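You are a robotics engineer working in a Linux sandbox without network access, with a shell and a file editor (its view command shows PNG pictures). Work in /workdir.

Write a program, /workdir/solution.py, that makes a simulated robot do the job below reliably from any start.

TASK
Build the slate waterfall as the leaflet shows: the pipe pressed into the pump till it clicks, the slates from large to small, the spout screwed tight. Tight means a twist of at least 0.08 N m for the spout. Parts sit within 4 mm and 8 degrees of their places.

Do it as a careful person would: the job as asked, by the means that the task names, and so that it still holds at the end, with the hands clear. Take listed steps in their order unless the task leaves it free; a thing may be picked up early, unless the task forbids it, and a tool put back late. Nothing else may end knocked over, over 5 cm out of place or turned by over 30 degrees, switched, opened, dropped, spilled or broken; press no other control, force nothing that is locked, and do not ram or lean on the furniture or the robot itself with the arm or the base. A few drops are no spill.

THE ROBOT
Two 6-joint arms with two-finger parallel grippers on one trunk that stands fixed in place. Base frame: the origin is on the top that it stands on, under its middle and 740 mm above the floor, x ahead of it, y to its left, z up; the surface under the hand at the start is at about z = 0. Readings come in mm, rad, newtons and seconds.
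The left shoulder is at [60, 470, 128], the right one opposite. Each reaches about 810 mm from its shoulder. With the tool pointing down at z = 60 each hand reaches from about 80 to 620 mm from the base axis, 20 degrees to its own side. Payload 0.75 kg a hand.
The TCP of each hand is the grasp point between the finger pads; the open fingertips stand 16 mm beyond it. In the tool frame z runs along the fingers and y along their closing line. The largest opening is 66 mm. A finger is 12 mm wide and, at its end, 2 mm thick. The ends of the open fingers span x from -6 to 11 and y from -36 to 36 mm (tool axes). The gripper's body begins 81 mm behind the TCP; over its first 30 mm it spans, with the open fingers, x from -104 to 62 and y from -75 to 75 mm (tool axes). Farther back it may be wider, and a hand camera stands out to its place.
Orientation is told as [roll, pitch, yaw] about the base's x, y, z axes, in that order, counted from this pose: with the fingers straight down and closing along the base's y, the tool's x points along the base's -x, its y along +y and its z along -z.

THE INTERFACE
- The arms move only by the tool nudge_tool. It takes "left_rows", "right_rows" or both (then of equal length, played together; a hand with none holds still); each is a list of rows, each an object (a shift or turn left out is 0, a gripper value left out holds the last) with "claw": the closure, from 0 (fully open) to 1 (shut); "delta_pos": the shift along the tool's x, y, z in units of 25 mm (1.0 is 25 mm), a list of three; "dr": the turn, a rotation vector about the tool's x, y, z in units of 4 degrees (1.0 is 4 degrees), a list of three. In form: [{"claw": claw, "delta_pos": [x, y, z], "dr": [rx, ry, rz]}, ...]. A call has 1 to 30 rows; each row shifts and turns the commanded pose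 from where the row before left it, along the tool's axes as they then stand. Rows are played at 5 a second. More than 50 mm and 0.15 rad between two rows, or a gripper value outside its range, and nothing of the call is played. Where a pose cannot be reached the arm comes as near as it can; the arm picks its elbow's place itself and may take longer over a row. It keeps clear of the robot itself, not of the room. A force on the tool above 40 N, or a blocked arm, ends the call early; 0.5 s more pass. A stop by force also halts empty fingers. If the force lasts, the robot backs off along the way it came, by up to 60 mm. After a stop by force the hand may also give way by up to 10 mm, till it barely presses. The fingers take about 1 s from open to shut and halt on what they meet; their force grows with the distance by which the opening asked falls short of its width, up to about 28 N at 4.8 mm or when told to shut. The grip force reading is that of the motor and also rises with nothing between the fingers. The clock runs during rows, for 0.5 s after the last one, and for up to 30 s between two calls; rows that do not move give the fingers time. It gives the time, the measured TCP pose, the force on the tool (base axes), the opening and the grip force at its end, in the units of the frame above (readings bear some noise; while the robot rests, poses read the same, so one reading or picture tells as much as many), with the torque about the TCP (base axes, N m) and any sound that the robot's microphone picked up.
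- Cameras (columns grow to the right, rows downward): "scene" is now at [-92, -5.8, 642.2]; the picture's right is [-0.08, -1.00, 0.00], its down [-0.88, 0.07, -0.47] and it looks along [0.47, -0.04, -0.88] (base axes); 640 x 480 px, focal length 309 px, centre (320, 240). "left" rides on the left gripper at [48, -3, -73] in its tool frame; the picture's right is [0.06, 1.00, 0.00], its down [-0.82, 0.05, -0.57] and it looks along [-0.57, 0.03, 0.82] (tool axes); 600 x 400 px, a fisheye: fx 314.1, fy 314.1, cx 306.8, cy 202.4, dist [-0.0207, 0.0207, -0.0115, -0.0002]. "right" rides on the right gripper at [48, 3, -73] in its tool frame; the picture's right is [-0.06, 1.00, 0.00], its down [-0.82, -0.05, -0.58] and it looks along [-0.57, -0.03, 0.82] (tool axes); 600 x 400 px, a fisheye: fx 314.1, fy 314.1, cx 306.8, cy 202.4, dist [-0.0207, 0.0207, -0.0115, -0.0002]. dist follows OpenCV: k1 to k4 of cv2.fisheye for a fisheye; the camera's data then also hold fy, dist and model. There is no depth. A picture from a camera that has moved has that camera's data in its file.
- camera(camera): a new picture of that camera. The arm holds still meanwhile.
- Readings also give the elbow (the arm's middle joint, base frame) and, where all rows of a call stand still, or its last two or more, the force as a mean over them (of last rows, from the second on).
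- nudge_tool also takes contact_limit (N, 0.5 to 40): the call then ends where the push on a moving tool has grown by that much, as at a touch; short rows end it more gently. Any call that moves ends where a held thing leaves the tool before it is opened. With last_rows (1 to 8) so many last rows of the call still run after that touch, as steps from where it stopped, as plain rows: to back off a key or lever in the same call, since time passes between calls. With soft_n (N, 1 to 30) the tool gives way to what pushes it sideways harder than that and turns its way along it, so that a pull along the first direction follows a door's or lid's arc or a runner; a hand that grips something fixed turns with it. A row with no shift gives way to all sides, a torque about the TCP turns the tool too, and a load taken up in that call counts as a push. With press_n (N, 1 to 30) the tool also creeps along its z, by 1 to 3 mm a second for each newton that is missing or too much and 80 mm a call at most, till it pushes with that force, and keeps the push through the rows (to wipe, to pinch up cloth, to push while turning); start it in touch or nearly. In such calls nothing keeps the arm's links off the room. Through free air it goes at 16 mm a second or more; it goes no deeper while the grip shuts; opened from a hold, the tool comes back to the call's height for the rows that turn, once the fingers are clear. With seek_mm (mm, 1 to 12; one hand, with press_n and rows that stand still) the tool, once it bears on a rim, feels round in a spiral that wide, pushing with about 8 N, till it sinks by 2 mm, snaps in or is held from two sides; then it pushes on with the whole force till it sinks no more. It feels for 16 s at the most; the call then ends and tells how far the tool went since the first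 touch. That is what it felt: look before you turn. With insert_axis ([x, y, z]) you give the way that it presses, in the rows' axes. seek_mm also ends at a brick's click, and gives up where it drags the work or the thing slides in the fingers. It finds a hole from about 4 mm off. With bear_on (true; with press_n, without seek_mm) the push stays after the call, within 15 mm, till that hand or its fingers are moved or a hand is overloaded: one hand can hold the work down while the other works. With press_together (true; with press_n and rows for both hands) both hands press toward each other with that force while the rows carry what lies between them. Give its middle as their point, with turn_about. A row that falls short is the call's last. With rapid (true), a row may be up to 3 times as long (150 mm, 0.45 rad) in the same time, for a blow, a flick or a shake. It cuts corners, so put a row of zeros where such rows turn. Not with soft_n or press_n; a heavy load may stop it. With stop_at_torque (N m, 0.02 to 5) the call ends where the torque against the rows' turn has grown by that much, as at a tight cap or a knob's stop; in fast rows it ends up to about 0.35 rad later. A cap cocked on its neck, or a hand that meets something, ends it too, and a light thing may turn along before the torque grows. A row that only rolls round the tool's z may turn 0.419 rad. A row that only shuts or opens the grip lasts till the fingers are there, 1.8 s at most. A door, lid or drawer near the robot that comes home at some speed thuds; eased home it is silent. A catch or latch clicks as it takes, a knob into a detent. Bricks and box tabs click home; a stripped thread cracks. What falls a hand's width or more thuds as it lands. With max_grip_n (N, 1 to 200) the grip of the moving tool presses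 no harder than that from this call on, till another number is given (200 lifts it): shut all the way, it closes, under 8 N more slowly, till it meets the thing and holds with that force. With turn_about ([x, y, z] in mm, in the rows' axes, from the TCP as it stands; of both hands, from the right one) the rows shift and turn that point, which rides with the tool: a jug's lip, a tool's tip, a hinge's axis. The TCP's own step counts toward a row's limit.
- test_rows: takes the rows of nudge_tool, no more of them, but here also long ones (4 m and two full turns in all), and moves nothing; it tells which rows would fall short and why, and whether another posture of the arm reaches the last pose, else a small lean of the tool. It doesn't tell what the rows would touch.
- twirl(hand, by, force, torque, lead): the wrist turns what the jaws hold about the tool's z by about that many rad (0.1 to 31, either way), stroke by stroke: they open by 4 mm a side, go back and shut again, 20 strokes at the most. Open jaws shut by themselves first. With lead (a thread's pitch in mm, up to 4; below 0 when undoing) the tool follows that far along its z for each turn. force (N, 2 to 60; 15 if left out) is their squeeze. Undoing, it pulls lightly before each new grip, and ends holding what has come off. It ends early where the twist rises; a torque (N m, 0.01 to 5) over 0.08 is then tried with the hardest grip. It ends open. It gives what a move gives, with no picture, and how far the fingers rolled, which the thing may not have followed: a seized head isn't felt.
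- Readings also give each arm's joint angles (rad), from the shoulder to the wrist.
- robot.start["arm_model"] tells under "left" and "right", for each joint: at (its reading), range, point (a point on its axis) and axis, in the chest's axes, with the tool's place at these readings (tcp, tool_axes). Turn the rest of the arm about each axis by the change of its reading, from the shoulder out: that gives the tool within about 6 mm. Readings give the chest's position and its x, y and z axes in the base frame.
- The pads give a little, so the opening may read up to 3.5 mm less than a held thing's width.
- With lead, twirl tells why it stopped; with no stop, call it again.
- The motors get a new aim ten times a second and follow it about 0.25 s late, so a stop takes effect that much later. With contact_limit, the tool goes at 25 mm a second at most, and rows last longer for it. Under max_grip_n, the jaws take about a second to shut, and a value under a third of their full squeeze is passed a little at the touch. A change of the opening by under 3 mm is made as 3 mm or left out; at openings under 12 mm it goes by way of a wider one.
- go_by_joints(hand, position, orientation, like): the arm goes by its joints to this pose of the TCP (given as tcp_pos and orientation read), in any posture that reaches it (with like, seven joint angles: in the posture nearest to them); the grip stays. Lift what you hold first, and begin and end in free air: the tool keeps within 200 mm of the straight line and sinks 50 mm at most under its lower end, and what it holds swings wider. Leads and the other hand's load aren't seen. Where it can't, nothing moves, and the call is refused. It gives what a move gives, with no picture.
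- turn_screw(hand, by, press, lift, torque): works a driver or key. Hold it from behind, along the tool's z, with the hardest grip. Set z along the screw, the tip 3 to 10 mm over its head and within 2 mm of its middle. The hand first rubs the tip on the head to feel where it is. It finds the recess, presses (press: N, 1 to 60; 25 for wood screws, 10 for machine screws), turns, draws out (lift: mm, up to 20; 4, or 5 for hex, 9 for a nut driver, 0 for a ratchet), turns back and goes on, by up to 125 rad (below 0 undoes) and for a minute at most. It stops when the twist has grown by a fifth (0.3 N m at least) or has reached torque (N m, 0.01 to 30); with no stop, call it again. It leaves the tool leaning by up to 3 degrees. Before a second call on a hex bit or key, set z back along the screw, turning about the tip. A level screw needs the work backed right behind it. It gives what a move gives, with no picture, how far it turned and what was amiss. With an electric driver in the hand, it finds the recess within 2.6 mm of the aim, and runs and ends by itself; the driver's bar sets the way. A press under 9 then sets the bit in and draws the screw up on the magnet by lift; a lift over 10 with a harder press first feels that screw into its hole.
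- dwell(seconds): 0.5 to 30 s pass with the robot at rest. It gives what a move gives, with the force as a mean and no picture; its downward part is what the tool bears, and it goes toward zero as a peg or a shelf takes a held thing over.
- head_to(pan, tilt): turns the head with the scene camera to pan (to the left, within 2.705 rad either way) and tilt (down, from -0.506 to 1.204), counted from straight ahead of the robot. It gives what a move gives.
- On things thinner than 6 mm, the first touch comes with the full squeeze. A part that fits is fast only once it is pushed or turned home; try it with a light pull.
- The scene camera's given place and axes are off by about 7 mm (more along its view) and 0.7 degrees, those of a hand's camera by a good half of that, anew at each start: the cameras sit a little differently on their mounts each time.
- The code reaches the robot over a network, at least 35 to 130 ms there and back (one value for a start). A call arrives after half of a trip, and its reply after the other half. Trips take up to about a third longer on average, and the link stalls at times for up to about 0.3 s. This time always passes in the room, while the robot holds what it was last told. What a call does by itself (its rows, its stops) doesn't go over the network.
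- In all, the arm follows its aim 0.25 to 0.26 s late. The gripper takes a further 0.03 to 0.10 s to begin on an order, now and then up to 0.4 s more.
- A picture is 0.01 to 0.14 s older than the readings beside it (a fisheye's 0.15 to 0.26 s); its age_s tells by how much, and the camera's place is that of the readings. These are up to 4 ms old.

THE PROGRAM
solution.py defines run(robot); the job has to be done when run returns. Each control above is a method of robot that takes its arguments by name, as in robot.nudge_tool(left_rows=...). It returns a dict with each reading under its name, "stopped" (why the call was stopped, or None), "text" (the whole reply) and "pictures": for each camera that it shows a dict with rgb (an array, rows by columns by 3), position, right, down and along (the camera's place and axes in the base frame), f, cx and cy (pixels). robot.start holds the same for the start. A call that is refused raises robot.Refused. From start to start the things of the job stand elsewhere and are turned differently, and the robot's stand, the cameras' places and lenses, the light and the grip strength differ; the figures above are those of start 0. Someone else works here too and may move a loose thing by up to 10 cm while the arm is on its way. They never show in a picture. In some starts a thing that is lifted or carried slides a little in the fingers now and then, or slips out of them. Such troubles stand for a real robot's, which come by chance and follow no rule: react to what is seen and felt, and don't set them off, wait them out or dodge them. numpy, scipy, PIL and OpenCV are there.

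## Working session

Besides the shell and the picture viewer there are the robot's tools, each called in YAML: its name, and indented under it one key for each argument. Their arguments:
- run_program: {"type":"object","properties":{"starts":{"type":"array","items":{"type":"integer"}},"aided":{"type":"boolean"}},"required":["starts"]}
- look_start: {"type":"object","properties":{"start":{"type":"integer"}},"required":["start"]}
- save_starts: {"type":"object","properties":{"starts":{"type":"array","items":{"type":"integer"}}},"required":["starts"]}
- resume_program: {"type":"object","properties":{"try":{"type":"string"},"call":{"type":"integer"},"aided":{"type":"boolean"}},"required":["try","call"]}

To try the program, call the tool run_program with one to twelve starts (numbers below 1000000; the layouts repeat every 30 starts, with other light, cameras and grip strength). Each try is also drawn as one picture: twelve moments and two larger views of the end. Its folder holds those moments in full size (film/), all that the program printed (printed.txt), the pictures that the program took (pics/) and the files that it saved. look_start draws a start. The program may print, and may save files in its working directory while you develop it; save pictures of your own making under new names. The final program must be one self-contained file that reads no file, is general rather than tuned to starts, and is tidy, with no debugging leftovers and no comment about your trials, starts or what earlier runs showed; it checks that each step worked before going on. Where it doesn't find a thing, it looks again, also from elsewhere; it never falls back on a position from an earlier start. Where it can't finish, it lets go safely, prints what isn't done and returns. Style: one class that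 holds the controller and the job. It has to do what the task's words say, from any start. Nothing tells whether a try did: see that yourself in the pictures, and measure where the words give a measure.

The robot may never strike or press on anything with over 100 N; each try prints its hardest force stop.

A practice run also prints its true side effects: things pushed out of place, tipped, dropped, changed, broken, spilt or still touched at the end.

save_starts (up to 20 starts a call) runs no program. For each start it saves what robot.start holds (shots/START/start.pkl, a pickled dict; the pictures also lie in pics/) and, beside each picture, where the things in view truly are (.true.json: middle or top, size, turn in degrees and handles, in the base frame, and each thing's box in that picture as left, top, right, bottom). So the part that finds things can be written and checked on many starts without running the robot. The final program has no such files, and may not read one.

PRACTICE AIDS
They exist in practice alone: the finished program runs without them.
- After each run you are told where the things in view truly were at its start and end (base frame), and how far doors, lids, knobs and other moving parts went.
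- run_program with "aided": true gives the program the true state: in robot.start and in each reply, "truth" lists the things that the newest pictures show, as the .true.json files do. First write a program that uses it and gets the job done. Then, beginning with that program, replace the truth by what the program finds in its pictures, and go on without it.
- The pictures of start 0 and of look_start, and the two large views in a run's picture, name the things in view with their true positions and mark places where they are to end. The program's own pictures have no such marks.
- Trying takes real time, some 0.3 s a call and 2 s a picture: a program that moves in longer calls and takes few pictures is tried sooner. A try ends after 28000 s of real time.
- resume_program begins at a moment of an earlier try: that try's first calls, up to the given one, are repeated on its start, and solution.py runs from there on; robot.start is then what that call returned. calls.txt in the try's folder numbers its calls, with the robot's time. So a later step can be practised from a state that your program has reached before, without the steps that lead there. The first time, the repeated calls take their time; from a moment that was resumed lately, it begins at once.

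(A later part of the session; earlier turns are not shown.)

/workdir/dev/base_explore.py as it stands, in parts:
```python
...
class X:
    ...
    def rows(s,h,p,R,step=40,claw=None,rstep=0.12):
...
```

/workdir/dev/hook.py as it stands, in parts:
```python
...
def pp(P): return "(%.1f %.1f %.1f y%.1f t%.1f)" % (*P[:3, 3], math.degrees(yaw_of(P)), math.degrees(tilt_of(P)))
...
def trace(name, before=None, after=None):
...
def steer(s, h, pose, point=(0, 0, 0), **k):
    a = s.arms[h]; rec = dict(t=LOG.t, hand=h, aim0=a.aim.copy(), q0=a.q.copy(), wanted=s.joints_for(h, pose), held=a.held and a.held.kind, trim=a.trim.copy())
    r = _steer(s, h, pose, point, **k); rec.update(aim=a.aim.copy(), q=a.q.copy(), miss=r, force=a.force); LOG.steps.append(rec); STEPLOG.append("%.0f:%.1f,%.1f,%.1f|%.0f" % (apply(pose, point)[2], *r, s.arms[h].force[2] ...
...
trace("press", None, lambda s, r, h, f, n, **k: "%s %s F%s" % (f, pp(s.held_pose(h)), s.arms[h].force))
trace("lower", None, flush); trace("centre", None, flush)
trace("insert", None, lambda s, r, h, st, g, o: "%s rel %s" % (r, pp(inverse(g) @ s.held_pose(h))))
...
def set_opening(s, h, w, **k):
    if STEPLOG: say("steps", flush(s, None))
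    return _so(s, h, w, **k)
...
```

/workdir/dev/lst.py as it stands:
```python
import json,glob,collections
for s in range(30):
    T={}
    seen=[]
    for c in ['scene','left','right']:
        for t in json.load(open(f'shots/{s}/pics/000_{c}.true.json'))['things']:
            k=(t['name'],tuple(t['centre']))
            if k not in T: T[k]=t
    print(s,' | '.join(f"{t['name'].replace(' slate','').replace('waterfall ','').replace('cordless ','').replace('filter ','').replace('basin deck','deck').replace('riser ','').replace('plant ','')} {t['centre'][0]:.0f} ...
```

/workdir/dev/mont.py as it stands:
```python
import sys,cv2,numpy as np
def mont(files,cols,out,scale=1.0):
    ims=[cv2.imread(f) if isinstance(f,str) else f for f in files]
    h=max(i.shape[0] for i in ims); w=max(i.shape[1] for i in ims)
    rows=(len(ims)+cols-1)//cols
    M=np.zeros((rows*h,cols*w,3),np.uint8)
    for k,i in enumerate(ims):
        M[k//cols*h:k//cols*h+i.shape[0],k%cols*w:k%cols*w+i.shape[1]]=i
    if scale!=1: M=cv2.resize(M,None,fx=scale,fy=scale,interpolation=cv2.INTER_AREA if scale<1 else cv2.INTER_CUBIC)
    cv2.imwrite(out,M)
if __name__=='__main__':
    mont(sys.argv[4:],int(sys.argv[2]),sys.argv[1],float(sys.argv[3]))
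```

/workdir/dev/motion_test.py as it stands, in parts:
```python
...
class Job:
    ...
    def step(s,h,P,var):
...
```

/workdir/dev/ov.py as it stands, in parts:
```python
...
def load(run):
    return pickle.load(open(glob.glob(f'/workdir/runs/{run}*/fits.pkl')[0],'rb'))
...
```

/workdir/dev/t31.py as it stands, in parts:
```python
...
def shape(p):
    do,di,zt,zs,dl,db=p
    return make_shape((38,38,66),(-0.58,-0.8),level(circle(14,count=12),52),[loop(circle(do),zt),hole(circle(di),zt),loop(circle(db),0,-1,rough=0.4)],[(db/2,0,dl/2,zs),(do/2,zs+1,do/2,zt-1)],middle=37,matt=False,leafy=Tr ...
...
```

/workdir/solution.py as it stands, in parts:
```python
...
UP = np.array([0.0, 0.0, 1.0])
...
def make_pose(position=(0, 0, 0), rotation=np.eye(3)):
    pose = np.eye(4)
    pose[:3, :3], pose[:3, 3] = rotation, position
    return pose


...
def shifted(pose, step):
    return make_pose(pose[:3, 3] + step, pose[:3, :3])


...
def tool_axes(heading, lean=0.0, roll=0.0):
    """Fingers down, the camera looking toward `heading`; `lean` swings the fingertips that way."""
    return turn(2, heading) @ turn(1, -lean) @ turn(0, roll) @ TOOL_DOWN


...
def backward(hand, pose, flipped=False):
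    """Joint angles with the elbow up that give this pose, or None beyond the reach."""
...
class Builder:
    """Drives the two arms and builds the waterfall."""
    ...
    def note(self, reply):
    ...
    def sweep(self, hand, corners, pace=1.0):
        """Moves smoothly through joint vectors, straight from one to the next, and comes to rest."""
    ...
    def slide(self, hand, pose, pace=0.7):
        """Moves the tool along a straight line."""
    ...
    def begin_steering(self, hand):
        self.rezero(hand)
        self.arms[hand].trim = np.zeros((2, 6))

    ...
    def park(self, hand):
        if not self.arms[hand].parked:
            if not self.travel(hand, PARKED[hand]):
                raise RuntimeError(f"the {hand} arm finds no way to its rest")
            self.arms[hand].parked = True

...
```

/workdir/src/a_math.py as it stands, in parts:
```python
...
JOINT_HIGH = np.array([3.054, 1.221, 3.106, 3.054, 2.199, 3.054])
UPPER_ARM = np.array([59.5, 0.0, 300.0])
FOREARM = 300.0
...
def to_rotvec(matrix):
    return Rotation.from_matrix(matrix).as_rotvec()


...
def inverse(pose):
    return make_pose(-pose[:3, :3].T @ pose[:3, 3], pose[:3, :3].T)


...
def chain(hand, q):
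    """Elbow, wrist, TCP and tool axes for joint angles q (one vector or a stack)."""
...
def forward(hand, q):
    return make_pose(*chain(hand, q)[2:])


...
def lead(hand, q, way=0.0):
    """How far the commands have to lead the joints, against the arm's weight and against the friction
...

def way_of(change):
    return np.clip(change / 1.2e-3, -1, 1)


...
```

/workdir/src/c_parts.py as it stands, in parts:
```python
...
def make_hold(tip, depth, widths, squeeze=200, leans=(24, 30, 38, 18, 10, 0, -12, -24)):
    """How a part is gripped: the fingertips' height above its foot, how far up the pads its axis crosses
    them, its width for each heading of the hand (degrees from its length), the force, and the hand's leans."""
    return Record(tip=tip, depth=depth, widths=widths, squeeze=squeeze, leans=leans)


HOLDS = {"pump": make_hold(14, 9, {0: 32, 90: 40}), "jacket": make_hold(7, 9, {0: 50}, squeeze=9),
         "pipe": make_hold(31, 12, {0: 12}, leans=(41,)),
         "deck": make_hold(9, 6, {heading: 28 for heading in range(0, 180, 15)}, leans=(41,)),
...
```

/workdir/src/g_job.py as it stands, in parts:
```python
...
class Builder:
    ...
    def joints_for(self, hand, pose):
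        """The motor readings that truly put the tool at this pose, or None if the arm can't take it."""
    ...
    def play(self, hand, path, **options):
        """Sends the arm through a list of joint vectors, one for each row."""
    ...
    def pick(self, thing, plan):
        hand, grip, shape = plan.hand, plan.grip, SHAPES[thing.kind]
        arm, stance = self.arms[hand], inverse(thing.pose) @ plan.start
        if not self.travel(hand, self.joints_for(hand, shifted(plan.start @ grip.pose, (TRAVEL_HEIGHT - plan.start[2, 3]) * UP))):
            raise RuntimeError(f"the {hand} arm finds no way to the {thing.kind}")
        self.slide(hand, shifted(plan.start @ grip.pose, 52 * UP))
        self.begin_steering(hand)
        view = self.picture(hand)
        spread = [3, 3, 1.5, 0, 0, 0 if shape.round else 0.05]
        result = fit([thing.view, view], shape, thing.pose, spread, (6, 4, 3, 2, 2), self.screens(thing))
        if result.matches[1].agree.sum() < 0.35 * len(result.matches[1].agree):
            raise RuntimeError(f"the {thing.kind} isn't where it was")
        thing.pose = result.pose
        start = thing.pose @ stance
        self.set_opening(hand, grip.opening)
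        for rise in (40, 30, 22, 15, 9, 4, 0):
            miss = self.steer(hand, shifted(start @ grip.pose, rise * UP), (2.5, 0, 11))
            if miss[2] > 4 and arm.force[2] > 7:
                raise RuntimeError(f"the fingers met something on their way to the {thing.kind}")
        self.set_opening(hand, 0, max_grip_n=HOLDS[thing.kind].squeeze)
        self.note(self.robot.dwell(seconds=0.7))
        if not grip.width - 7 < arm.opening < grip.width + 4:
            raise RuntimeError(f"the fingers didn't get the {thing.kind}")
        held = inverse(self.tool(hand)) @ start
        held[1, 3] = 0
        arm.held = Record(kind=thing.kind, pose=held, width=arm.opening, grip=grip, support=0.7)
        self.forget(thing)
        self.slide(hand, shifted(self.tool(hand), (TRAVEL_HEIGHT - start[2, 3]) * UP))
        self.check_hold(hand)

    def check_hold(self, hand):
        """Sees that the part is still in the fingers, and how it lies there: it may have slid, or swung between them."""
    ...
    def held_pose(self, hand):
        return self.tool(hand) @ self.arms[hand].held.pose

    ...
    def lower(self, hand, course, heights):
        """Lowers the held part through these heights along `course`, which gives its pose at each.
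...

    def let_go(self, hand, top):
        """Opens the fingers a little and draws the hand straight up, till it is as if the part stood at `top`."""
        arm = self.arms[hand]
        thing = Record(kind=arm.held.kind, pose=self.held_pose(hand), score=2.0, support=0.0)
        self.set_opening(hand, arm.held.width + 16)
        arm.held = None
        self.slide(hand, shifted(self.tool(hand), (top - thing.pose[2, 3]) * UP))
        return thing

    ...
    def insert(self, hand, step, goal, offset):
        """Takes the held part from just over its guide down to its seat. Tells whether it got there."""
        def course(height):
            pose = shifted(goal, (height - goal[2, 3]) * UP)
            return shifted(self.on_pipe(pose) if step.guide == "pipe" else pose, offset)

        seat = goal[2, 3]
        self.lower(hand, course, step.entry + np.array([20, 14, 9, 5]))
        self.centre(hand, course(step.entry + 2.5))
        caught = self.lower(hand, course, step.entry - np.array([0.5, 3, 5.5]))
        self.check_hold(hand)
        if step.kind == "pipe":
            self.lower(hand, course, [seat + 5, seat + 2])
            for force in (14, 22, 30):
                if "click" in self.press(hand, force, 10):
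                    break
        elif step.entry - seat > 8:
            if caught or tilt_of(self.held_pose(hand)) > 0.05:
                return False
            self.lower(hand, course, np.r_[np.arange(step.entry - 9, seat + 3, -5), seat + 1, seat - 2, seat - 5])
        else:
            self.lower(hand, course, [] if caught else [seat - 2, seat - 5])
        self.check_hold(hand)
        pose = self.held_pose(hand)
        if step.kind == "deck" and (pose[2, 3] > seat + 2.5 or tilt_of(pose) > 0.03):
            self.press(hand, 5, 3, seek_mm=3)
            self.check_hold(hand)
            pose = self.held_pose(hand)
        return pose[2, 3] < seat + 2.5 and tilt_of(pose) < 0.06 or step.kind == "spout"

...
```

```bash
cd /workdir && cat build.sh; python3 dev/lst.py | head -32; cat > dev/exp2.py <<'E'

def build(s):
    hand = "left"; arm = s.arms[hand]; rows = []
    s.park("right"); s.set_opening(hand, 0)
    for xy, heading, lean in (((330, 150), -0.85, 0), ((330, 150), -0.85, 0.6), ((330, 150), 0.7, 0.6), ((330, 150), -0.85, -0.4), ((150, 170), -1.3, 0.0), ((150, 170), -2.5, 0.5)):
        P = make_pose((*xy, 90), tool_axes(heading, lean))
        s.sweep(hand, [backward(hand, P)]); s.begin_steering(hand)
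        z = 60
        s.slide(hand, shifted(P, -30 * UP))
        while True:
            z -= 3
            m = s.steer(hand, shifted(P, (z - 90) * UP))
            if arm.force[2] > 22 or z < -30: break
            r = s.note(s.robot.dwell(seconds=0.5))
            rows.append((xy, heading, lean, arm.aim.copy(), arm.q.copy(), arm.force.copy(), np.array(r["left_moment"])))
            arm.trim[:] = 0
        s.slide(hand, P)
    pickle.dump(rows, open("exp.pkl", "wb"))
Builder.build = build
E
cat src/[a-z]_*.py dev/hook.py dev/exp2.py > solution.py
```

```text
#!/bin/bash
cd /workdir; cat src/[a-z]_*.py > solution.py; [ "$1" = final ] || cat dev/hook.py >> solution.py; python3 -c "import solution"
0 basin 178,9,2 | pump 396,75,-100 | jacket 35,168,-119 | deck 334,295,-90 | largest 189,-203,-84 | spacer 347,-129,-92 | large 414,-182,-84 | spacer 355,-453,47 | middle 386,-47,47 | spacer 357,-303,-123 | small 31,-131,-117 | spacer 438,-363,-86 | smallest 276,-313,160 | cup 161,-342,-166 | cup 349,-509,-8 | pipe 158,322,-101
1 basin 310,139,-90 | pump 447,311,174 | jacket 196,343,-169 | deck 438,532,5 | largest 104,143,-57 | spacer 327,-284,-16 | large 550,-127,-92 | spacer 280,-36,-157 | middle 33,-156,-132 | spacer 461,141,38 | small 450,-200,178 | spacer 103,35,-63 | smallest 454,88,-180 | cup 352,-42,-48 | cup 500,-269,146 | pipe 242,485,-124
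2 basin 286,12,-85 | pump 442,16,48 | jacket 112,22,101 | deck 373,255,-94 | largest 240,-215,-90 | spacer 506,-321,-64 | large 459,-503,-24 | spacer 46,-291,81 | middle 45,-136,86 | spacer 171,-325,-16 | small 431,-348,8 | spacer 357,-202,-127 | smallest 437,-157,172 | cup 436,-257,-176 | cup 556,-411,120 | pipe 214,358,-60
3 basin 328,-9,-89 | pump 119,15,-95 | jacket 169,91,152 | deck 446,365,157 | largest 237,-225,-70 | spacer 508,-404,-177 | large 398,-248,154 | spacer 375,-339,-177 | middle 617,-306,30 | spacer 407,-164,41 | small 275,-405,129 | spacer 430,-537,161 | smallest 65,-144,93 | cup 453,-109,-84 | cup 110,-353,-129 | pipe 264,284,-118
4 basin 327,-47,-180 | pump 373,103,180 | jacket 44,266,-48 | deck 402,277,93 | largest 264,-266,-102 | spacer 452,-161,-16 | large 161,-125,98 | spacer 180,-322,118 | middle 23,-155,67 | spacer 245,-415,65 | small 588,-348,40 | spacer 445,-376,26 | smallest 421,-304,-140 | cup 372,-187,-172 | cup 534,-237,-16 | pipe 274,248,-101
5 basin 316,134,-85 | pump 453,51,-42 | jacket 75,139,-122 | deck 428,460,-104 | largest 280,-186,-66 | spacer 621,-236,-149 | large 127,44,-172 | spacer 447,-91,29 | middle 400,-194,-124 | spacer 614,-349,-157 | small 68,-314,108 | spacer 541,-209,-17 | smallest 372,-348,-173 | cup 198,-313,149 | cup 443,-316,4 | pipe 281,443,-92
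6 basin 335,201,-73 | pump 190,378,-64 | jacket 87,600,-141 | deck 417,512,85 | largest 105,161,-65 | spacer 344,-140,-102 | large 100,14,93 | spacer 472,114,3 | middle 429,-35,-144 | spacer 478,-145,-100 | small 551,-65,-38 | spacer 419,-204,-157 | smallest 383,-304,95 | cup 544,-215,129 | cup 343,-68,-87 | pipe 279,533,-126
7 basin 217,177,157 | pump 190,352,34 | jacket 115,629,165 | deck 385,487,-97 | largest 445,-78,65 | spacer 557,-51,-167 | large 415,220,120 | spacer 515,-206,134 | middle 163,-271,-135 | spacer 404,106,-127 | small 629,-117,20 | spacer 653,-40,140 | smallest 292,-163,9 | cup 292,-231,88 | cup 461,54,174 | pipe 204,520,-69
8 basin 324,-34,-87 | pump 147,123,-41 | jacket 460,36,-72 | deck 345,265,-116 | largest 248,-247,-84 | spacer 490,-537,-50 | large 27,-227,13 | spacer 200,-90,16 | middle 377,-300,-103 | spacer 537,-278,86 | small 371,-468,-96 | spacer 336,-179,-95 | smallest 118,-327,47 | cup 481,-417,-144 | cup 411,-212,83 | pipe 177,257,-119
9 basin 299,54,-26 | pump 314,298,110 | jacket 190,352,-4 | deck 391,436,-170 | largest 301,-198,10 | spacer 229,-118,6 | large 422,-372,-1 | spacer 375,-124,-144 | middle 104,-268,-70 | spacer 219,-333,147 | small 608,-290,-106 | spacer 290,-296,84 | smallest 119,73,-81 | cup 128,-46,96 | cup 478,-293,-46 | pipe 217,421,-101
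10 basin 300,7,-95 | pump 463,42,-125 | jacket 189,269,-119 | deck 351,245,87 | largest 263,-223,-114 | spacer 467,-69,158 | large 436,-511,22 | spacer 458,-268,-43 | middle 382,-196,118 | spacer 471,-116,107 | small 260,-360,-28 | spacer 148,-236,46 | smallest 216,-453,-113 | cup 155,-130,-171 | cup 504,-424,-85 | pipe 187,370,-118
11 basin 310,112,-87 | pump 278,278,105 | jacket 151,51,-144 | deck 400,350,-90 | largest 291,-196,148 | spacer 494,-168,-71 | large 415,-75,-81 | spacer 222,-365,-172 | middle 268,-83,-172 | spacer 451,177,42 | small 395,-421,-65 | spacer 510,-318,-173 | smallest 72,-298,-104 | cup 48,-102,123 | cup 448,-330,75 | pipe 156,325,-62
12 basin 305,-10,-90 | pump 480,368,65 | jacket 179,255,120 | deck 362,211,8 | largest 146,-216,171 | spacer 507,-375,74 | large 127,21,-163 | spacer 306,-525,-111 | middle 447,-75,-15 | spacer 361,-425,51 | small 447,-196,-11 | spacer 510,-268,59 | smallest 275,-454,136 | cup 164,-311,-69 | cup 412,-315,-12 | pipe 283,354,-68
13 basin 206,77,19 | pump 265,468,177 | jacket 472,198,91 | deck 443,486,68 | largest 304,-213,14 | spacer 235,-329,-175 | large 449,-169,-120 | spacer 184,-406,24 | middle 431,-44,-76 | spacer 223,-132,177 | small 487,-417,88 | spacer 548,-221,0 | smallest 411,-378,-92 | cup 508,-321,175 | cup 361,-308,123 | pipe 254,324,-76
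14 basin 320,2,-88 | pump 110,305,-79 | jacket 126,189,-139 | deck 418,365,29 | largest 127,-101,-67 | spacer 458,-87,44 | large 397,-237,-98 | spacer 327,-312,-91 | middle 318,-190,-95 | spacer 178,-225,-35 | small 526,-391,47 | spacer 445,-134,98 | smallest 258,-288,98 | cup 85,-260,70 | cup 247,-408,127 | pipe 231,300,-103
15 basin 385,252,-89 | pump 267,507,106 | jacket 175,720,107 | deck 411,511,-96 | largest 225,219,-89 | spacer 259,31,41 | large 122,318,-123 | spacer 74,170,28 | middle 386,12,132 | spacer 567,-171,-160 | small 391,-146,-105 | spacer 93,31,-85 | smallest 559,-73,-154 | cup 198,46,-124 | cup 243,-113,144 | pipe 228,593,-87
16 basin 323,87,-88 | pump 439,491,-65 | jacket 156,286,-29 | deck 412,333,-95 | largest 312,-99,-180 | spacer 328,-281,-41 | large 162,-27,-155 | spacer 279,-281,-23 | middle 413,-378,77 | spacer 478,115,-142 | small 147,-134,13 | spacer 330,-195,-41 | smallest 263,-197,5 | cup 62,-280,-23 | cup 568,-257,-76 | pipe 261,462,-98
17 basin 320,157,-91 | pump 304,671,-124 | jacket 259,380,75 | deck 417,416,-90 | largest 183,101,94 | spacer 473,193,-118 | large 362,-16,-16 | spacer 134,5,26 | middle 148,-130,12 | spacer 430,-145,-49 | small 153,-308,-132 | spacer 288,-104,33 | smallest 239,-27,12 | cup 487,-223,-69 | cup 382,-288,66 | pipe 250,562,-97
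18 basin 307,45,-87 | pump 431,138,-4 | jacket 122,119,19 | deck 338,349,87 | largest 106,-144,5 | spacer 315,-252,9 | large 432,-187,69 | spacer 510,-341,61 | middle 291,-172,-23 | spacer 344,-452,-15 | small 387,-340,60 | spacer 216,-309,9 | smallest 572,-320,95 | cup 424,-434,-43 | cup 103,-340,45 | pipe 180,328,-106
19 basin 374,29,-180 | pump 438,-109,130 | jacket 146,256,100 | deck 395,289,-92 | largest 167,36,28 | spacer 435,-380,-167 | large 434,-213,149 | spacer 242,-381,150 | middle 138,-151,-47 | spacer 333,-379,176 | small 324,-312,169 | spacer 534,-273,-161 | smallest 528,-460,-15 | cup 193,-61,66 | cup 345,-441,67 | pipe 273,376,-80
20 basin 270,-2,-88 | pump 391,26,176 | jacket 138,207,40 | deck 357,244,-93 | largest 107,-10,73 | spacer 522,-357,-100 | large 376,-188,28 | spacer 192,-248,91 | middle 262,-191,-85 | spacer 385,-59,-85 | small 204,-319,152 | spacer 225,-432,162 | smallest 400,-311,-116 | cup 72,-256,68 | cup 322,-384,-146 | pipe 222,330,-64
21 basin 272,67,-92 | pump 415,110,-34 | jacket 90,226,134 | deck 375,317,-89 | largest 248,-156,-69 | spacer 199,-253,-81 | large 377,-183,-36 | spacer 93,-139,22 | middle 106,59,-155 | spacer 380,-100,24 | small 559,-289,-16 | spacer 182,-342,-128 | smallest 375,-378,152 | cup 160,-140,98 | cup 542,-442,16 | pipe 222,294,-91
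22 basin 306,61,10 | pump 278,439,-151 | jacket 221,261,76 | deck 443,357,-74 | largest 37,-189,86 | spacer 447,-404,106 | large 408,-188,-115 | spacer 478,-303,-92 | middle 201,-169,-85 | spacer 583,-442,94 | small 212,-383,-118 | spacer 426,-450,-94 | smallest 293,-258,80 | cup 507,-243,-57 | cup 318,-506,162 | pipe 196,356,-112
23 basin 305,90,-90 | pump 313,-106,-133 | jacket 238,485,-127 | deck 387,340,-86 | largest 55,-215,-130 | spacer 324,-269,88 | large 552,-337,59 | spacer 333,-180,160 | middle 108,120,112 | spacer 422,-363,-160 | small 446,-45,-37 | spacer 449,61,-154 | smallest 218,-302,120 | cup 415,-186,40 | cup 212,-95,-178 | pipe 204,371,-112
24 basin 299,84,-76 | pump 282,303,-61 | jacket 84,97,-172 | deck 452,332,-3 | largest 172,-163,-165 | spacer 475,-68,44 | large 599,-305,53 | spacer 411,-476,-19 | middle 442,-151,58 | spacer 273,-236,168 | small 337,-147,8 | spacer 468,-385,89 | smallest 174,-256,49 | cup 447,-331,-161 | cup 254,-297,-50 | pipe 160,271,-95
25 basin 345,80,-96 | pump 67,181,25 | jacket 144,327,79 | deck 414,354,90 | largest 137,46,26 | spacer 396,-88,176 | large 313,-86,175 | spacer 408,-187,105 | middle 251,292,-18 | spacer 472,92,145 | small 139,-140,-27 | spacer 318,-176,128 | smallest 96,-249,-130 | cup 473,-186,104 | cup 277,-363,-61 | pipe 272,479,-81
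26 basin 305,-10,-90 | pump 220,-163,-84 | jacket 157,-1,104 | deck 369,233,-179 | largest 72,-211,17 | spacer 382,-178,-75 | large 437,-71,-78 | spacer 285,-446,153 | middle 285,-224,-83 | spacer 536,-270,-136 | small 376,-280,-1 | spacer 411,-226,-105 | smallest 168,-102,-10 | cup 495,-479,-131 | cup 456,-337,150 | pipe 289,375,-73
27 basin 247,-31,-3 | pump 421,80,89 | jacket 219,371,-143 | deck 377,305,-88 | largest 120,-180,-10 | spacer 467,-400,117 | large 444,-108,-84 | spacer 233,-280,16 | middle 323,-201,172 | spacer 390,-290,171 | small 475,-485,-151 | spacer 336,-440,-174 | smallest 461,-317,79 | cup 240,-413,-154 | cup 391,-398,-137 | pipe 247,262,-103
28 basin 256,133,-174 | pump 249,334,-160 | jacket 149,318,-161 | deck 389,430,-102 | largest 135,-5,178 | spacer 564,-40,39 | large 157,-266,24 | spacer 253,-55,171 | middle 447,171,-90 | spacer 421,50,-88 | small 587,-181,118 | spacer 321,-282,-127 | smallest 85,-104,-179 | cup 476,-28,17 | cup 400,-53,9 | pipe 243,589,-71
29 basin 204,35,172 | pump 182,374,148 | jacket 260,488,-19 | deck 421,284,-90 | largest 35,-315,171 | spacer 153,-133,12 | large 490,-256,100 | spacer 168,-179,-131 | middle 385,-58,-85 | spacer 589,-350,-54 | small 358,-178,84 | spacer 339,-330,-26 | smallest 253,-329,-144 | cup 330,-256,17 | cup 246,-221,-1 | pipe 271,380,-120
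```

run_program:
  starts: [60]
  aided: true

```text
start 60: the program ran to its end; ended at 58 s after 48 calls; force stops 0; side effects: none; picture: runs/029_start60/film.png
truly, at the start (base frame, mm): waterfall basin middle [178.0, 9.0, 28.0], turned 2.0 degrees; cordless pump middle [396.0, 75.0, 17.0], turned -100.0 degrees; filter jacket middle [35.0, 168.0, 13.0], turned -119.0 degrees; basin deck middle [334.0, 295.0, 11.0], turned -90.0 degrees; largest slate middle [189.0, -203.0, 5.0], turned -84.0 degrees; spacer middle [347.0, -129.0, 7.0], turned -92.0 degrees; large slate middle [414.0, -182.0, 5.0], turned -84.0 degrees; spacer middle [355.0, -453.0, 7.0], turned 47.0 degrees; middle slate middle [386.0, -47.0, 5.0], turned 47.0 degrees; spacer middle [357.0, -303.0, 7.0], turned -123.0 degrees; small slate middle [31.0, -131.0, 5.0], turned -117.0 degrees; spacer middle [438.0, -363.0, 7.0], turned -86.0 degrees; smallest slate middle [276.0, -313.0, 5.0], turned 160.0 degrees; plant cup middle [161.0, -342.0, 33.0], turned -166.0 degrees; plant cup middle [349.0, -509.0, 33.0], turned -8.0 degrees; riser pipe middle [158.0, 322.0, 84.0], turned -101.0 degrees
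truly, at the end (base frame, mm): waterfall basin middle [178.0, 9.0, 28.0], turned 2.0 degrees; cordless pump middle [396.0, 75.0, 17.0], turned -100.0 degrees; filter jacket middle [35.0, 168.0, 13.0], turned -119.0 degrees; basin deck middle [334.0, 295.0, 11.0], turned -90.0 degrees; largest slate middle [189.0, -203.0, 5.0], turned -84.0 degrees; spacer middle [347.0, -129.0, 7.0], turned -92.0 degrees; large slate middle [414.0, -182.0, 5.0], turned -84.0 degrees; spacer middle [355.0, -453.0, 7.0], turned 47.0 degrees; middle slate middle [386.0, -47.0, 5.0], turned 47.0 degrees; spacer middle [357.0, -303.0, 7.0], turned -123.0 degrees; small slate middle [31.0, -131.0, 5.0], turned -117.0 degrees; spacer middle [438.0, -363.0, 7.0], turned -86.0 degrees; smallest slate middle [276.0, -313.0, 5.0], turned 160.0 degrees; plant cup middle [161.0, -342.0, 33.0], turned -166.0 degrees; plant cup middle [349.0, -509.0, 33.0], turned -8.0 degrees; riser pipe middle [158.0, 322.0, 84.0], turned -101.0 degrees
RuntimeError("the left arm can't reach its goal")
END t=58 cpu=0 pics=0
```

```bash
cd /workdir && sed -i 's/((330, 150), 0.7, 0.6)/((330, 150), 0.3, 0.35)/; s/        s.slide(hand, P)/        s.slide(hand, P); pickle.dump(rows, open("exp.pkl", "wb"))/' dev/exp2.py && cat src/[a-z]_*.py dev/hook.py dev/exp2.py > solution.py
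```

```text
(no output)
```

run_program:
  starts: [60]
  aided: true

```text
start 60: the program ran to its end; ended at 58 s after 48 calls; force stops 0; side effects: none; picture: runs/030_start60/film.png
truly, at the start (base frame, mm): waterfall basin middle [178.0, 9.0, 28.0], turned 2.0 degrees; cordless pump middle [396.0, 75.0, 17.0], turned -100.0 degrees; filter jacket middle [35.0, 168.0, 13.0], turned -119.0 degrees; basin deck middle [334.0, 295.0, 11.0], turned -90.0 degrees; largest slate middle [189.0, -203.0, 5.0], turned -84.0 degrees; spacer middle [347.0, -129.0, 7.0], turned -92.0 degrees; large slate middle [414.0, -182.0, 5.0], turned -84.0 degrees; spacer middle [355.0, -453.0, 7.0], turned 47.0 degrees; middle slate middle [386.0, -47.0, 5.0], turned 47.0 degrees; spacer middle [357.0, -303.0, 7.0], turned -123.0 degrees; small slate middle [31.0, -131.0, 5.0], turned -117.0 degrees; spacer middle [438.0, -363.0, 7.0], turned -86.0 degrees; smallest slate middle [276.0, -313.0, 5.0], turned 160.0 degrees; plant cup middle [161.0, -342.0, 33.0], turned -166.0 degrees; plant cup middle [349.0, -509.0, 33.0], turned -8.0 degrees; riser pipe middle [158.0, 322.0, 84.0], turned -101.0 degrees
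truly, at the end (base frame, mm): waterfall basin middle [178.0, 9.0, 28.0], turned 2.0 degrees; cordless pump middle [396.0, 75.0, 17.0], turned -100.0 degrees; filter jacket middle [35.0, 168.0, 13.0], turned -119.0 degrees; basin deck middle [334.0, 295.0, 11.0], turned -90.0 degrees; largest slate middle [189.0, -203.0, 5.0], turned -84.0 degrees; spacer middle [347.0, -129.0, 7.0], turned -92.0 degrees; large slate middle [414.0, -182.0, 5.0], turned -84.0 degrees; spacer middle [355.0, -453.0, 7.0], turned 47.0 degrees; middle slate middle [386.0, -47.0, 5.0], turned 47.0 degrees; spacer middle [357.0, -303.0, 7.0], turned -123.0 degrees; small slate middle [31.0, -131.0, 5.0], turned -117.0 degrees; spacer middle [438.0, -363.0, 7.0], turned -86.0 degrees; smallest slate middle [276.0, -313.0, 5.0], turned 160.0 degrees; plant cup middle [161.0, -342.0, 33.0], turned -166.0 degrees; plant cup middle [349.0, -509.0, 33.0], turned -8.0 degrees; riser pipe middle [158.0, 322.0, 84.0], turned -101.0 degrees
RuntimeError("the left arm can't reach its goal")
END t=58 cpu=0 pics=0
```

```bash
cd /workdir && cat > dev/t33.py <<'E'
from lib import *
R=pickle.load(open(glob.glob('/workdir/runs/030*/exp.pkl')[0],'rb'))
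def jac(hand,q):
    P=forward(hand,q); J=np.zeros((6,6))
    for k in range(6):
        Q=forward(hand,q+1e-5*np.eye(6)[k]); J[:3,k]=(Q[:3,3]-P[:3,3])/1e-5/1000; J[3:,k]=to_rotvec(Q[:3,:3]@P[:3,:3].T)/1e-5
    return J
last=None;T=[];E=[]
for xy,h,l,aim,q,f,m in R:
    tau=jac('left',q).T@np.r_[f,m]; e=(aim-q-lead('left',q))*1000
    T.append(tau);E.append(e)
    if (xy,h,l)!=last: print(xy,h,l); last=(xy,h,l); n=0
    n+=1
    if f[2]>6 and n%2: print(f.round(0),m.round(2),tau.round(2),e.round(0),(forward('left',q)[:3,3]-(*xy,0)).round(1))
T=np.array(T);E=np.array(E)
for k in range(6):
    p=np.polyfit(T[:,k],E[:,k],1); print(k,p,np.std(np.polyval(p,T[:,k])-E[:,k]),np.std(E[:,k]))
E
cd dev; python3 t33.py
```

```text
(330, 150) -0.85 0
[-3.  3. 19.] [0.14 0.2  0.  ] [-0.01 -7.04 -2.76 -0.06  1.13 -0.  ] [  2.  26.  12.   0. -21.   1.] [-0.5  0.4 16.1]
0 [-2.43 -0.44] 2.3631376144006575 2.4164202918958355
1 [-2.48  7.7 ] 2.8764357624063654 5.280754344104343
2 [-4.47  1.15] 1.909307075052366 4.872071657677823
3 [-2.29  1.15] 1.8533667789245183 1.8688536671734546
4 [-10.35   1.83] 4.6148773631092 7.135728837538793
5 [ 4.91 -1.15] 3.586187632675056 3.589132789887901
```

```bash
cd /workdir/dev && cat > t34.py <<'E'
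from lib import *
S=pickle.load(open(glob.glob('/workdir/runs/030*/steps.pkl')[0],'rb'))
for s in S[10:]: print(s['t'],s['q'],forward('left',s['q'])[:3,3],s['miss'],s['force'],((s['aim']-s['q'])*1000).round(0))
E
python3 t34.py; cat ../runs/030*/log.txt; tail -5 ../runs/030*/calls.txt | cut -c1-300
```

```text
32.3 [-0.87  0.37  1.76  0.    1.01 -0.02] [330.6 149.2  27.2] [ 0.6 -0.8  0.2] [ 2.  -2.2  0.8] [  0. -17.   2.  -0.  -1.   0.]
34.2 [-0.87  0.37  1.76  0.    1.   -0.02] [330.1 149.7  24. ] [ 0.1 -0.3 -0. ] [0.3 0.3 0.7] [ 3. -4. -5. -0.  4.  2.]
36.1 [-0.87  0.38  1.76  0.    0.99 -0.02] [330.3 149.5  20.5] [ 0.3 -0.5 -0.5] [-2.7  3.2  1.1] [  1.  -8. -11.  -0.  -2.   1.]
38.0 [-0.87  0.39  1.77  0.    0.98 -0.02] [329.7 150.4  16.8] [-0.3  0.4 -1.2] [0.3 0.2 1.7] [ 1. -4. -7. -0.  7.  1.]
39.9 [-0.87  0.39  1.77 -0.    0.99 -0.02] [329.5 150.4  16.2] [-0.5  0.4  1.2] [-5.6  5.5  4.6] [ -1.  -5. -12.  -0.  -9.  -0.]
41.8 [-0.87  0.39  1.77 -0.    0.98 -0.02] [329.5 150.4  16.1] [-0.5  0.4  4.1] [-1.5  2.7 12.4] [  1.   3.   3.   0. -16.   1.]
43.7 [-0.87  0.39  1.77  0.    0.98 -0.02] [329.5 150.4  16.1] [-0.5  0.4  7.1] [-3.4  3.7 18.4] [  2.   9.   3.   0. -21.   1.]
45.6 [-0.87  0.39  1.77  0.    0.98 -0.02] [329.5 150.5  16. ] [-0.5  0.5 10. ] [-4.7  5.3 22.8] [  2.  16.   4.  -0. -26.   1.]
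54.0 [-0.88  0.08  2.23  0.06  0.25 -0.08] [329.  151.3  55.7] [-1.   1.3 -1.3] [ 1.8 -0.1  2.7] [ -6.  -3.  -1.  11.  -9. -13.]
55.9 [-0.88  0.09  2.23  0.06  0.23 -0.08] [329.2 151.   52.5] [-0.8  1.  -1.5] [ 1.1 -1.5  2.7] [ -5.  -4.  -1.  11.  -8. -13.]

44 54.0 s nudge_tool
45 54.8 s nudge_tool
46 55.9 s dwell
47 56.7 s nudge_tool
48 57.8 s dwell
```

```bash
cd /workdir && cat > dev/exp2.py <<'E'

def build(s):
    hand = "left"; arm = s.arms[hand]; rows = []
    s.park("right"); s.set_opening(hand, 0)
    for xy, heading, lean in (((300, 130), -0.95, 0), ((300, 130), -0.95, 0.35), ((300, 130), 0.5, 0.4), ((300, 130), -2.5, 0.5), ((130, 170), -1.3, 0.0), ((130, 170), -1.3, -0.5)):
      try:
        P = make_pose((*xy, 90), tool_axes(heading, lean))
        s.sweep(hand, [backward(hand, P)]); s.begin_steering(hand)
        z = 24
        s.slide(hand, shifted(P, -60 * UP))
        while True:
            z -= 3
            m = s.steer(hand, shifted(P, (z - 90) * UP))
            r = s.note(s.robot.dwell(seconds=0.5))
            rows.append((xy, heading, lean, arm.aim.copy(), arm.q.copy(), arm.force.copy(), np.array(r["left_moment"])))
            if arm.force[2] > 24 or z < -10: break
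            arm.trim[:] = 0
        s.slide(hand, P)
      except RuntimeError as e: print(e)
    pickle.dump(rows, open("exp.pkl", "wb"))
Builder.build = build
E
cat src/[a-z]_*.py dev/hook.py dev/exp2.py > solution.py; sed -i 's/030/031/; s/f\[2\]>6 and n%2/f[2]>9/' dev/t33.py
```

```text
(no output)
```

run_program:
  starts: [60]
  aided: true

```text
start 60: the program ran to its end; ended at 128 s after 95 calls; force stops 0; side effects: none; picture: runs/031_start60/film.png
truly, at the start (base frame, mm): waterfall basin middle [178.0, 9.0, 28.0], turned 2.0 degrees; cordless pump middle [396.0, 75.0, 17.0], turned -100.0 degrees; filter jacket middle [35.0, 168.0, 13.0], turned -119.0 degrees; basin deck middle [334.0, 295.0, 11.0], turned -90.0 degrees; largest slate middle [189.0, -203.0, 5.0], turned -84.0 degrees; spacer middle [347.0, -129.0, 7.0], turned -92.0 degrees; large slate middle [414.0, -182.0, 5.0], turned -84.0 degrees; spacer middle [355.0, -453.0, 7.0], turned 47.0 degrees; middle slate middle [386.0, -47.0, 5.0], turned 47.0 degrees; spacer middle [357.0, -303.0, 7.0], turned -123.0 degrees; small slate middle [31.0, -131.0, 5.0], turned -117.0 degrees; spacer middle [438.0, -363.0, 7.0], turned -86.0 degrees; smallest slate middle [276.0, -313.0, 5.0], turned 160.0 degrees; plant cup middle [161.0, -342.0, 33.0], turned -166.0 degrees; plant cup middle [349.0, -509.0, 33.0], turned -8.0 degrees; riser pipe middle [158.0, 322.0, 84.0], turned -101.0 degrees
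truly, at the end (base frame, mm): waterfall basin middle [178.0, 9.0, 28.0], turned 2.0 degrees; cordless pump middle [396.0, 75.0, 17.0], turned -100.0 degrees; filter jacket middle [35.0, 168.0, 13.0], turned -119.0 degrees; basin deck middle [334.0, 295.0, 11.0], turned -90.0 degrees; largest slate middle [189.0, -203.0, 5.0], turned -84.0 degrees; spacer middle [347.0, -129.0, 7.0], turned -92.0 degrees; large slate middle [414.0, -182.0, 5.0], turned -84.0 degrees; spacer middle [355.0, -453.0, 7.0], turned 47.0 degrees; middle slate middle [386.0, -47.0, 5.0], turned 47.0 degrees; spacer middle [357.0, -303.0, 7.0], turned -123.0 degrees; small slate middle [31.0, -131.0, 5.0], turned -117.0 degrees; spacer middle [438.0, -363.0, 7.0], turned -86.0 degrees; smallest slate middle [276.0, -313.0, 5.0], turned 160.0 degrees; plant cup middle [161.0, -342.0, 33.0], turned -166.0 degrees; plant cup middle [349.0, -509.0, 33.0], turned -8.0 degrees; riser pipe middle [158.0, 322.0, 84.0], turned -101.0 degrees
END t=128 cpu=0 pics=0
```

```bash
cd /workdir/dev; python3 t33.py
```

```text
(300, 130) -0.95 0
[ 1.  0. 10.] [0.06 0.09 0.06] [ 0.39 -4.   -2.37  0.07  0.08 -0.06] [-5. 12. 10. -0. -1.  3.] [ 0.9 -0.8 16. ]
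[-1.  2. 11.] [-0.03  0.01  0.09] [ 0.33 -4.28 -1.81  0.02  0.47 -0.09] [-4. 19. 10. -0. -6.  4.] [ 0.9 -0.7 16. ]
[-2.  3. 16.] [0.12 0.07 0.09] [ 0.05 -6.23 -2.62 -0.06  0.81 -0.09] [ -4.  24.  13.  -0. -14.   1.] [ 0.9 -0.7 15.9]
[-2.  6. 22.] [0.23 0.16 0.07] [ 0.7  -7.99 -2.78  0.21  1.5  -0.07] [ -4.  31.  14.  -0. -20.   1.] [ 0.9 -0.7 15.9]
[-4.  7. 26.] [0.3  0.23 0.08] [ 0.37 -9.69 -3.22  0.06  1.95 -0.08] [ -4.  37.  16.  -0. -28.   1.] [ 0.9 -0.7 15.9]
(300, 130) -0.95 0.35
[-4.  4. 14.] [ 0.32  0.25 -0.02] [-0.4  -4.95 -1.59 -0.09  0.5   0.01] [  1.  13.  10.   7. -17.  -5.] [-1.1  0.9 19.4]
[-4.  7. 17.] [ 0.33  0.27 -0.04] [ 0.03 -5.79 -1.42  0.02  0.79  0.03] [  1.  21.  10.   2. -22.  -2.] [-1.2  1.  19.4]
[-9. 11. 24.] [0.49 0.35 0.03] [-0.16 -7.96 -0.96 -0.07  1.63 -0.03] [  5.  29.  11.   4. -28.  -0.] [-1.2  1.1 19.4]
(300, 130) 0.5 0.4
[-3.  5. 17.] [-0.66  0.27 -0.25] [-0.05 -6.82 -2.47  0.44  0.85  0.05] [-4. 25.  8.  0. -9. -0.] [ 0.4 -0.5 27.4]
[-6.  7. 18.] [-0.79  0.17 -0.24] [-0.52 -7.07 -1.87  0.14  1.19 -0.02] [  6.  31.  11.   1. -15.  -6.] [ 0.5 -0.6 27.3]
[-8.  7. 23.] [-1.    0.34 -0.43] [-1.43 -9.35 -2.87  0.05  1.24  0.1 ] [  3.  37.  12.   1. -20.  -4.] [ 0.7 -0.7 27.3]
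[-9. 10. 28.] [-1.24  0.37 -0.52] [ -1.07 -11.14  -3.11   0.23   1.7    0.1 ] [  7.  44.  12.   0. -23. -10.] [ 1.1 -0.9 27.2]
(300, 130) -2.5 0.5
[-0.  4. 15.] [ 0.15  0.09 -0.01] [ 0.84 -5.42 -2.01 -0.46  1.23 -0.08] [-10.  24.  11.  -1. -15.   3.] [ 0.9  0.3 18.5]
[-3.  7. 20.] [0.22 0.06 0.03] [ 0.88 -7.14 -1.84 -0.49  2.12 -0.13] [-10.  29.  13.  -3. -23.   7.] [ 0.9  0.3 18.4]
[-2. 10. 24.] [0.28 0.07 0.03] [ 1.66 -8.66 -2.07 -0.33  2.61 -0.16] [-11.  34.  15.  -3. -31.   6.] [ 0.9  0.3 18.4]
(130, 170) -1.3 0.0
[-1.  2. 13.] [ 0.05  0.01 -0.11] [-0.14 -3.69 -1.77  0.06  0.57  0.11] [  0.  19.  10.   0. -15.  -6.] [-0.1  0.5 15.7]
[-1.  5. 23.] [ 0.22  0.05 -0.07] [-0.03 -6.26 -2.77  0.07  1.22  0.07] [ -0.  27.  12.  -0. -23.  -2.] [-0.1  0.5 15.7]
[-2. 10. 32.] [0.26 0.04 0.02] [-0.01 -8.38 -2.62 -0.01  2.27 -0.02] [  0.  35.  15.  -0. -34.   6.] [-0.1  0.5 15.7]
(130, 170) -1.3 -0.5
[ 0. -2. 10.] [ 0.13 -0.01 -0.01] [-0.02 -3.34 -2.   -0.    0.79 -0.01] [ 2. 11. 10. -0. -7. -1.] [ 0.1 -0.2 13.1]
[ 1. -2. 15.] [ 0.18  0.   -0.03] [ 0.18 -4.61 -2.52  0.14  1.26  0.  ] [ -1.  18.  12.  -0. -15.   0.] [ 0.1 -0.2 13. ]
[-0. -0. 23.] [0.25 0.06 0.  ] [-0.04 -6.76 -2.87 -0.08  2.41 -0.  ] [ -1.  24.  14.  -0. -23.   1.] [ 0.2 -0.2 13. ]
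[ 0.  1. 27.] [ 0.29  0.07 -0.01] [ 0.07 -7.87 -2.94 -0.    3.07  0.  ] [ -2.  30.  16.  -1. -32.   1.] [ 0.2 -0.2 13. ]
0 [-6.2 -1.4] 2.8467017166492816 4.376735374644299
1 [-3.25  4.79] 2.8820832743978526 10.736677226155445
2 [-3.19  4.53] 2.3246295834090134 4.152641755568043
3 [ 3.01 -0.27] 2.4509975879925254 2.5159692561890705
4 [-10.42  -4.04] 4.746990935770851 10.182931788022222
5 [-45.67  -0.85] 2.853176986662822 3.9677412736158586
```

```bash
cd /workdir && python3 - <<'E'
p='src/a_math.py'; s=open(p).read()
s=s.replace('''def way_of(change):''','''def thrust(hand, q, point):
    """How far the commands have to lead the joints for each newton with which a point of the tool pushes down."""
    tcp, axes = chain(hand, np.vstack([q, q + 1e-5 * np.eye(6)]))[2:]
    heights = (tcp + axes @ point)[:, 2]
    return (heights[0] - heights[1:]) / 1e-5 / 1000 / JOINT_STIFFNESS


def way_of(change):''').replace("UPPER_ARM = np.array","JOINT_STIFFNESS = np.array([300.0, 300.0, 300.0, 80.0, 80.0, 80.0])\nUPPER_ARM = np.array")
open(p,'w').write(s)
p='src/c_parts.py'; s=open(p).read()
s=s.replace('''"pipe": make_hold(31, 12, {0: 12}, leans=(41,)),''','''"pipe": make_hold(122, 12, {0: 12}, leans=(0, 10, 18, 24, 30, -12)),''')
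open(p,'w').write(s)
p='src/g_job.py'; s=open(p).read()
s=s.replace('''        spread = [3, 3, 1.5, 0, 0, 0 if shape.round else 0.05]
''','''        wobble = 0.02 * (thing.kind == "pipe")
        spread = [3, 3, 1.5, wobble, wobble, 0 if shape.round else 0.05]
''')
s=s.replace('''    def let_go(''','''    def push(self, hand, pose, force):
        """Pushes the held part straight down toward a pose, for a moment. Tells whether it clicked."""
        arm = self.arms[hand]
        goal = self.joints_for(hand, pose @ inverse(arm.held.pose))
        if goal is None:
            raise RuntimeError(f"the {hand} arm can't reach its goal")
        give = force * thrust(hand, goal, arm.held.pose[:3, 3])
        firm, slack = goal + lead(hand, goal, way_of(give)) + give, goal + lead(hand, goal)
        reply = self.play(hand, [*np.linspace(arm.aim, firm, 6)[1:], firm, firm, firm, *np.linspace(firm, slack, 4)[1:]])
        return "click" in reply["text"]

    def let_go(''')
a=s.index('''        if step.kind == "pipe":
            self.lower(hand, course, [seat + 5'''); b=s.index("            if caught or tilt_of")
s=s[:a]+"        if step.entry - seat > 8:\n"+s[b:]
s=s.replace('''        self.check_hold(hand)
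        pose = self.held_pose(hand)
        if step.kind == "deck"''','''        if step.kind == "pipe":
            return any(self.push(hand, shifted(self.held_pose(hand), -UP), force) for force in (10, 15, 20, 25, 30))
        self.check_hold(hand)
        pose = self.held_pose(hand)
        if step.kind == "deck"''')
open(p,'w').write(s)
p='dev/hook.py'; s=open(p).read()
s=s.replace('''trace("lower", None, flush)''','''trace("push", None, lambda s, r, h, P, f: "%s %s %s F%s" % (r, f, pp(s.held_pose(h)), s.arms[h].force))
trace("lower", None, flush)''')
open(p,'w').write(s)
E
./build.sh
```

```text
(no output)
```

run_program:
  starts: [60]
  aided: true

```text
start 60: the program ran to its end; ended at 484 s after 343 calls; force stops 0; side effects: fall pipe is still touched; picture: runs/032_start60/film.png
truly, at the start (base frame, mm): waterfall basin middle [178.0, 9.0, 28.0], turned 2.0 degrees; cordless pump middle [396.0, 75.0, 17.0], turned -100.0 degrees; filter jacket middle [35.0, 168.0, 13.0], turned -119.0 degrees; basin deck middle [334.0, 295.0, 11.0], turned -90.0 degrees; largest slate middle [189.0, -203.0, 5.0], turned -84.0 degrees; spacer middle [347.0, -129.0, 7.0], turned -92.0 degrees; large slate middle [414.0, -182.0, 5.0], turned -84.0 degrees; spacer middle [355.0, -453.0, 7.0], turned 47.0 degrees; middle slate middle [386.0, -47.0, 5.0], turned 47.0 degrees; spacer middle [357.0, -303.0, 7.0], turned -123.0 degrees; small slate middle [31.0, -131.0, 5.0], turned -117.0 degrees; spacer middle [438.0, -363.0, 7.0], turned -86.0 degrees; smallest slate middle [276.0, -313.0, 5.0], turned 160.0 degrees; plant cup middle [161.0, -342.0, 33.0], turned -166.0 degrees; plant cup middle [349.0, -509.0, 33.0], turned -8.0 degrees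; riser pipe middle [158.0, 322.0, 84.0], turned -101.0 degrees
truly, at the end (base frame, mm): waterfall basin middle [178.0, 9.0, 28.0], turned 2.0 degrees; cordless pump middle [178.0, 10.0, 23.0], turned 2.0 degrees; filter jacket middle [177.0, 11.0, 25.0], turned 2.0 degrees; basin deck middle [334.0, 295.0, 11.0], turned -90.0 degrees; largest slate middle [189.0, -203.0, 5.0], turned -84.0 degrees; spacer middle [347.0, -129.0, 7.0], turned -92.0 degrees; large slate middle [414.0, -182.0, 5.0], turned -84.0 degrees; spacer middle [355.0, -453.0, 7.0], turned 47.0 degrees; middle slate middle [386.0, -47.0, 5.0], turned 47.0 degrees; spacer middle [357.0, -303.0, 7.0], turned -123.0 degrees; small slate middle [31.0, -131.0, 5.0], turned -117.0 degrees; spacer middle [438.0, -363.0, 7.0], turned -86.0 degrees; smallest slate middle [276.0, -313.0, 5.0], turned 160.0 degrees; plant cup middle [161.0, -342.0, 33.0], turned -166.0 degrees; plant cup middle [349.0, -509.0, 33.0], turned -8.0 degrees; riser pipe middle [179.0, 11.0, 187.0], turned -121.0 degrees
SystemError('too many recoveries')
END t=484 cpu=15 pics=51
```

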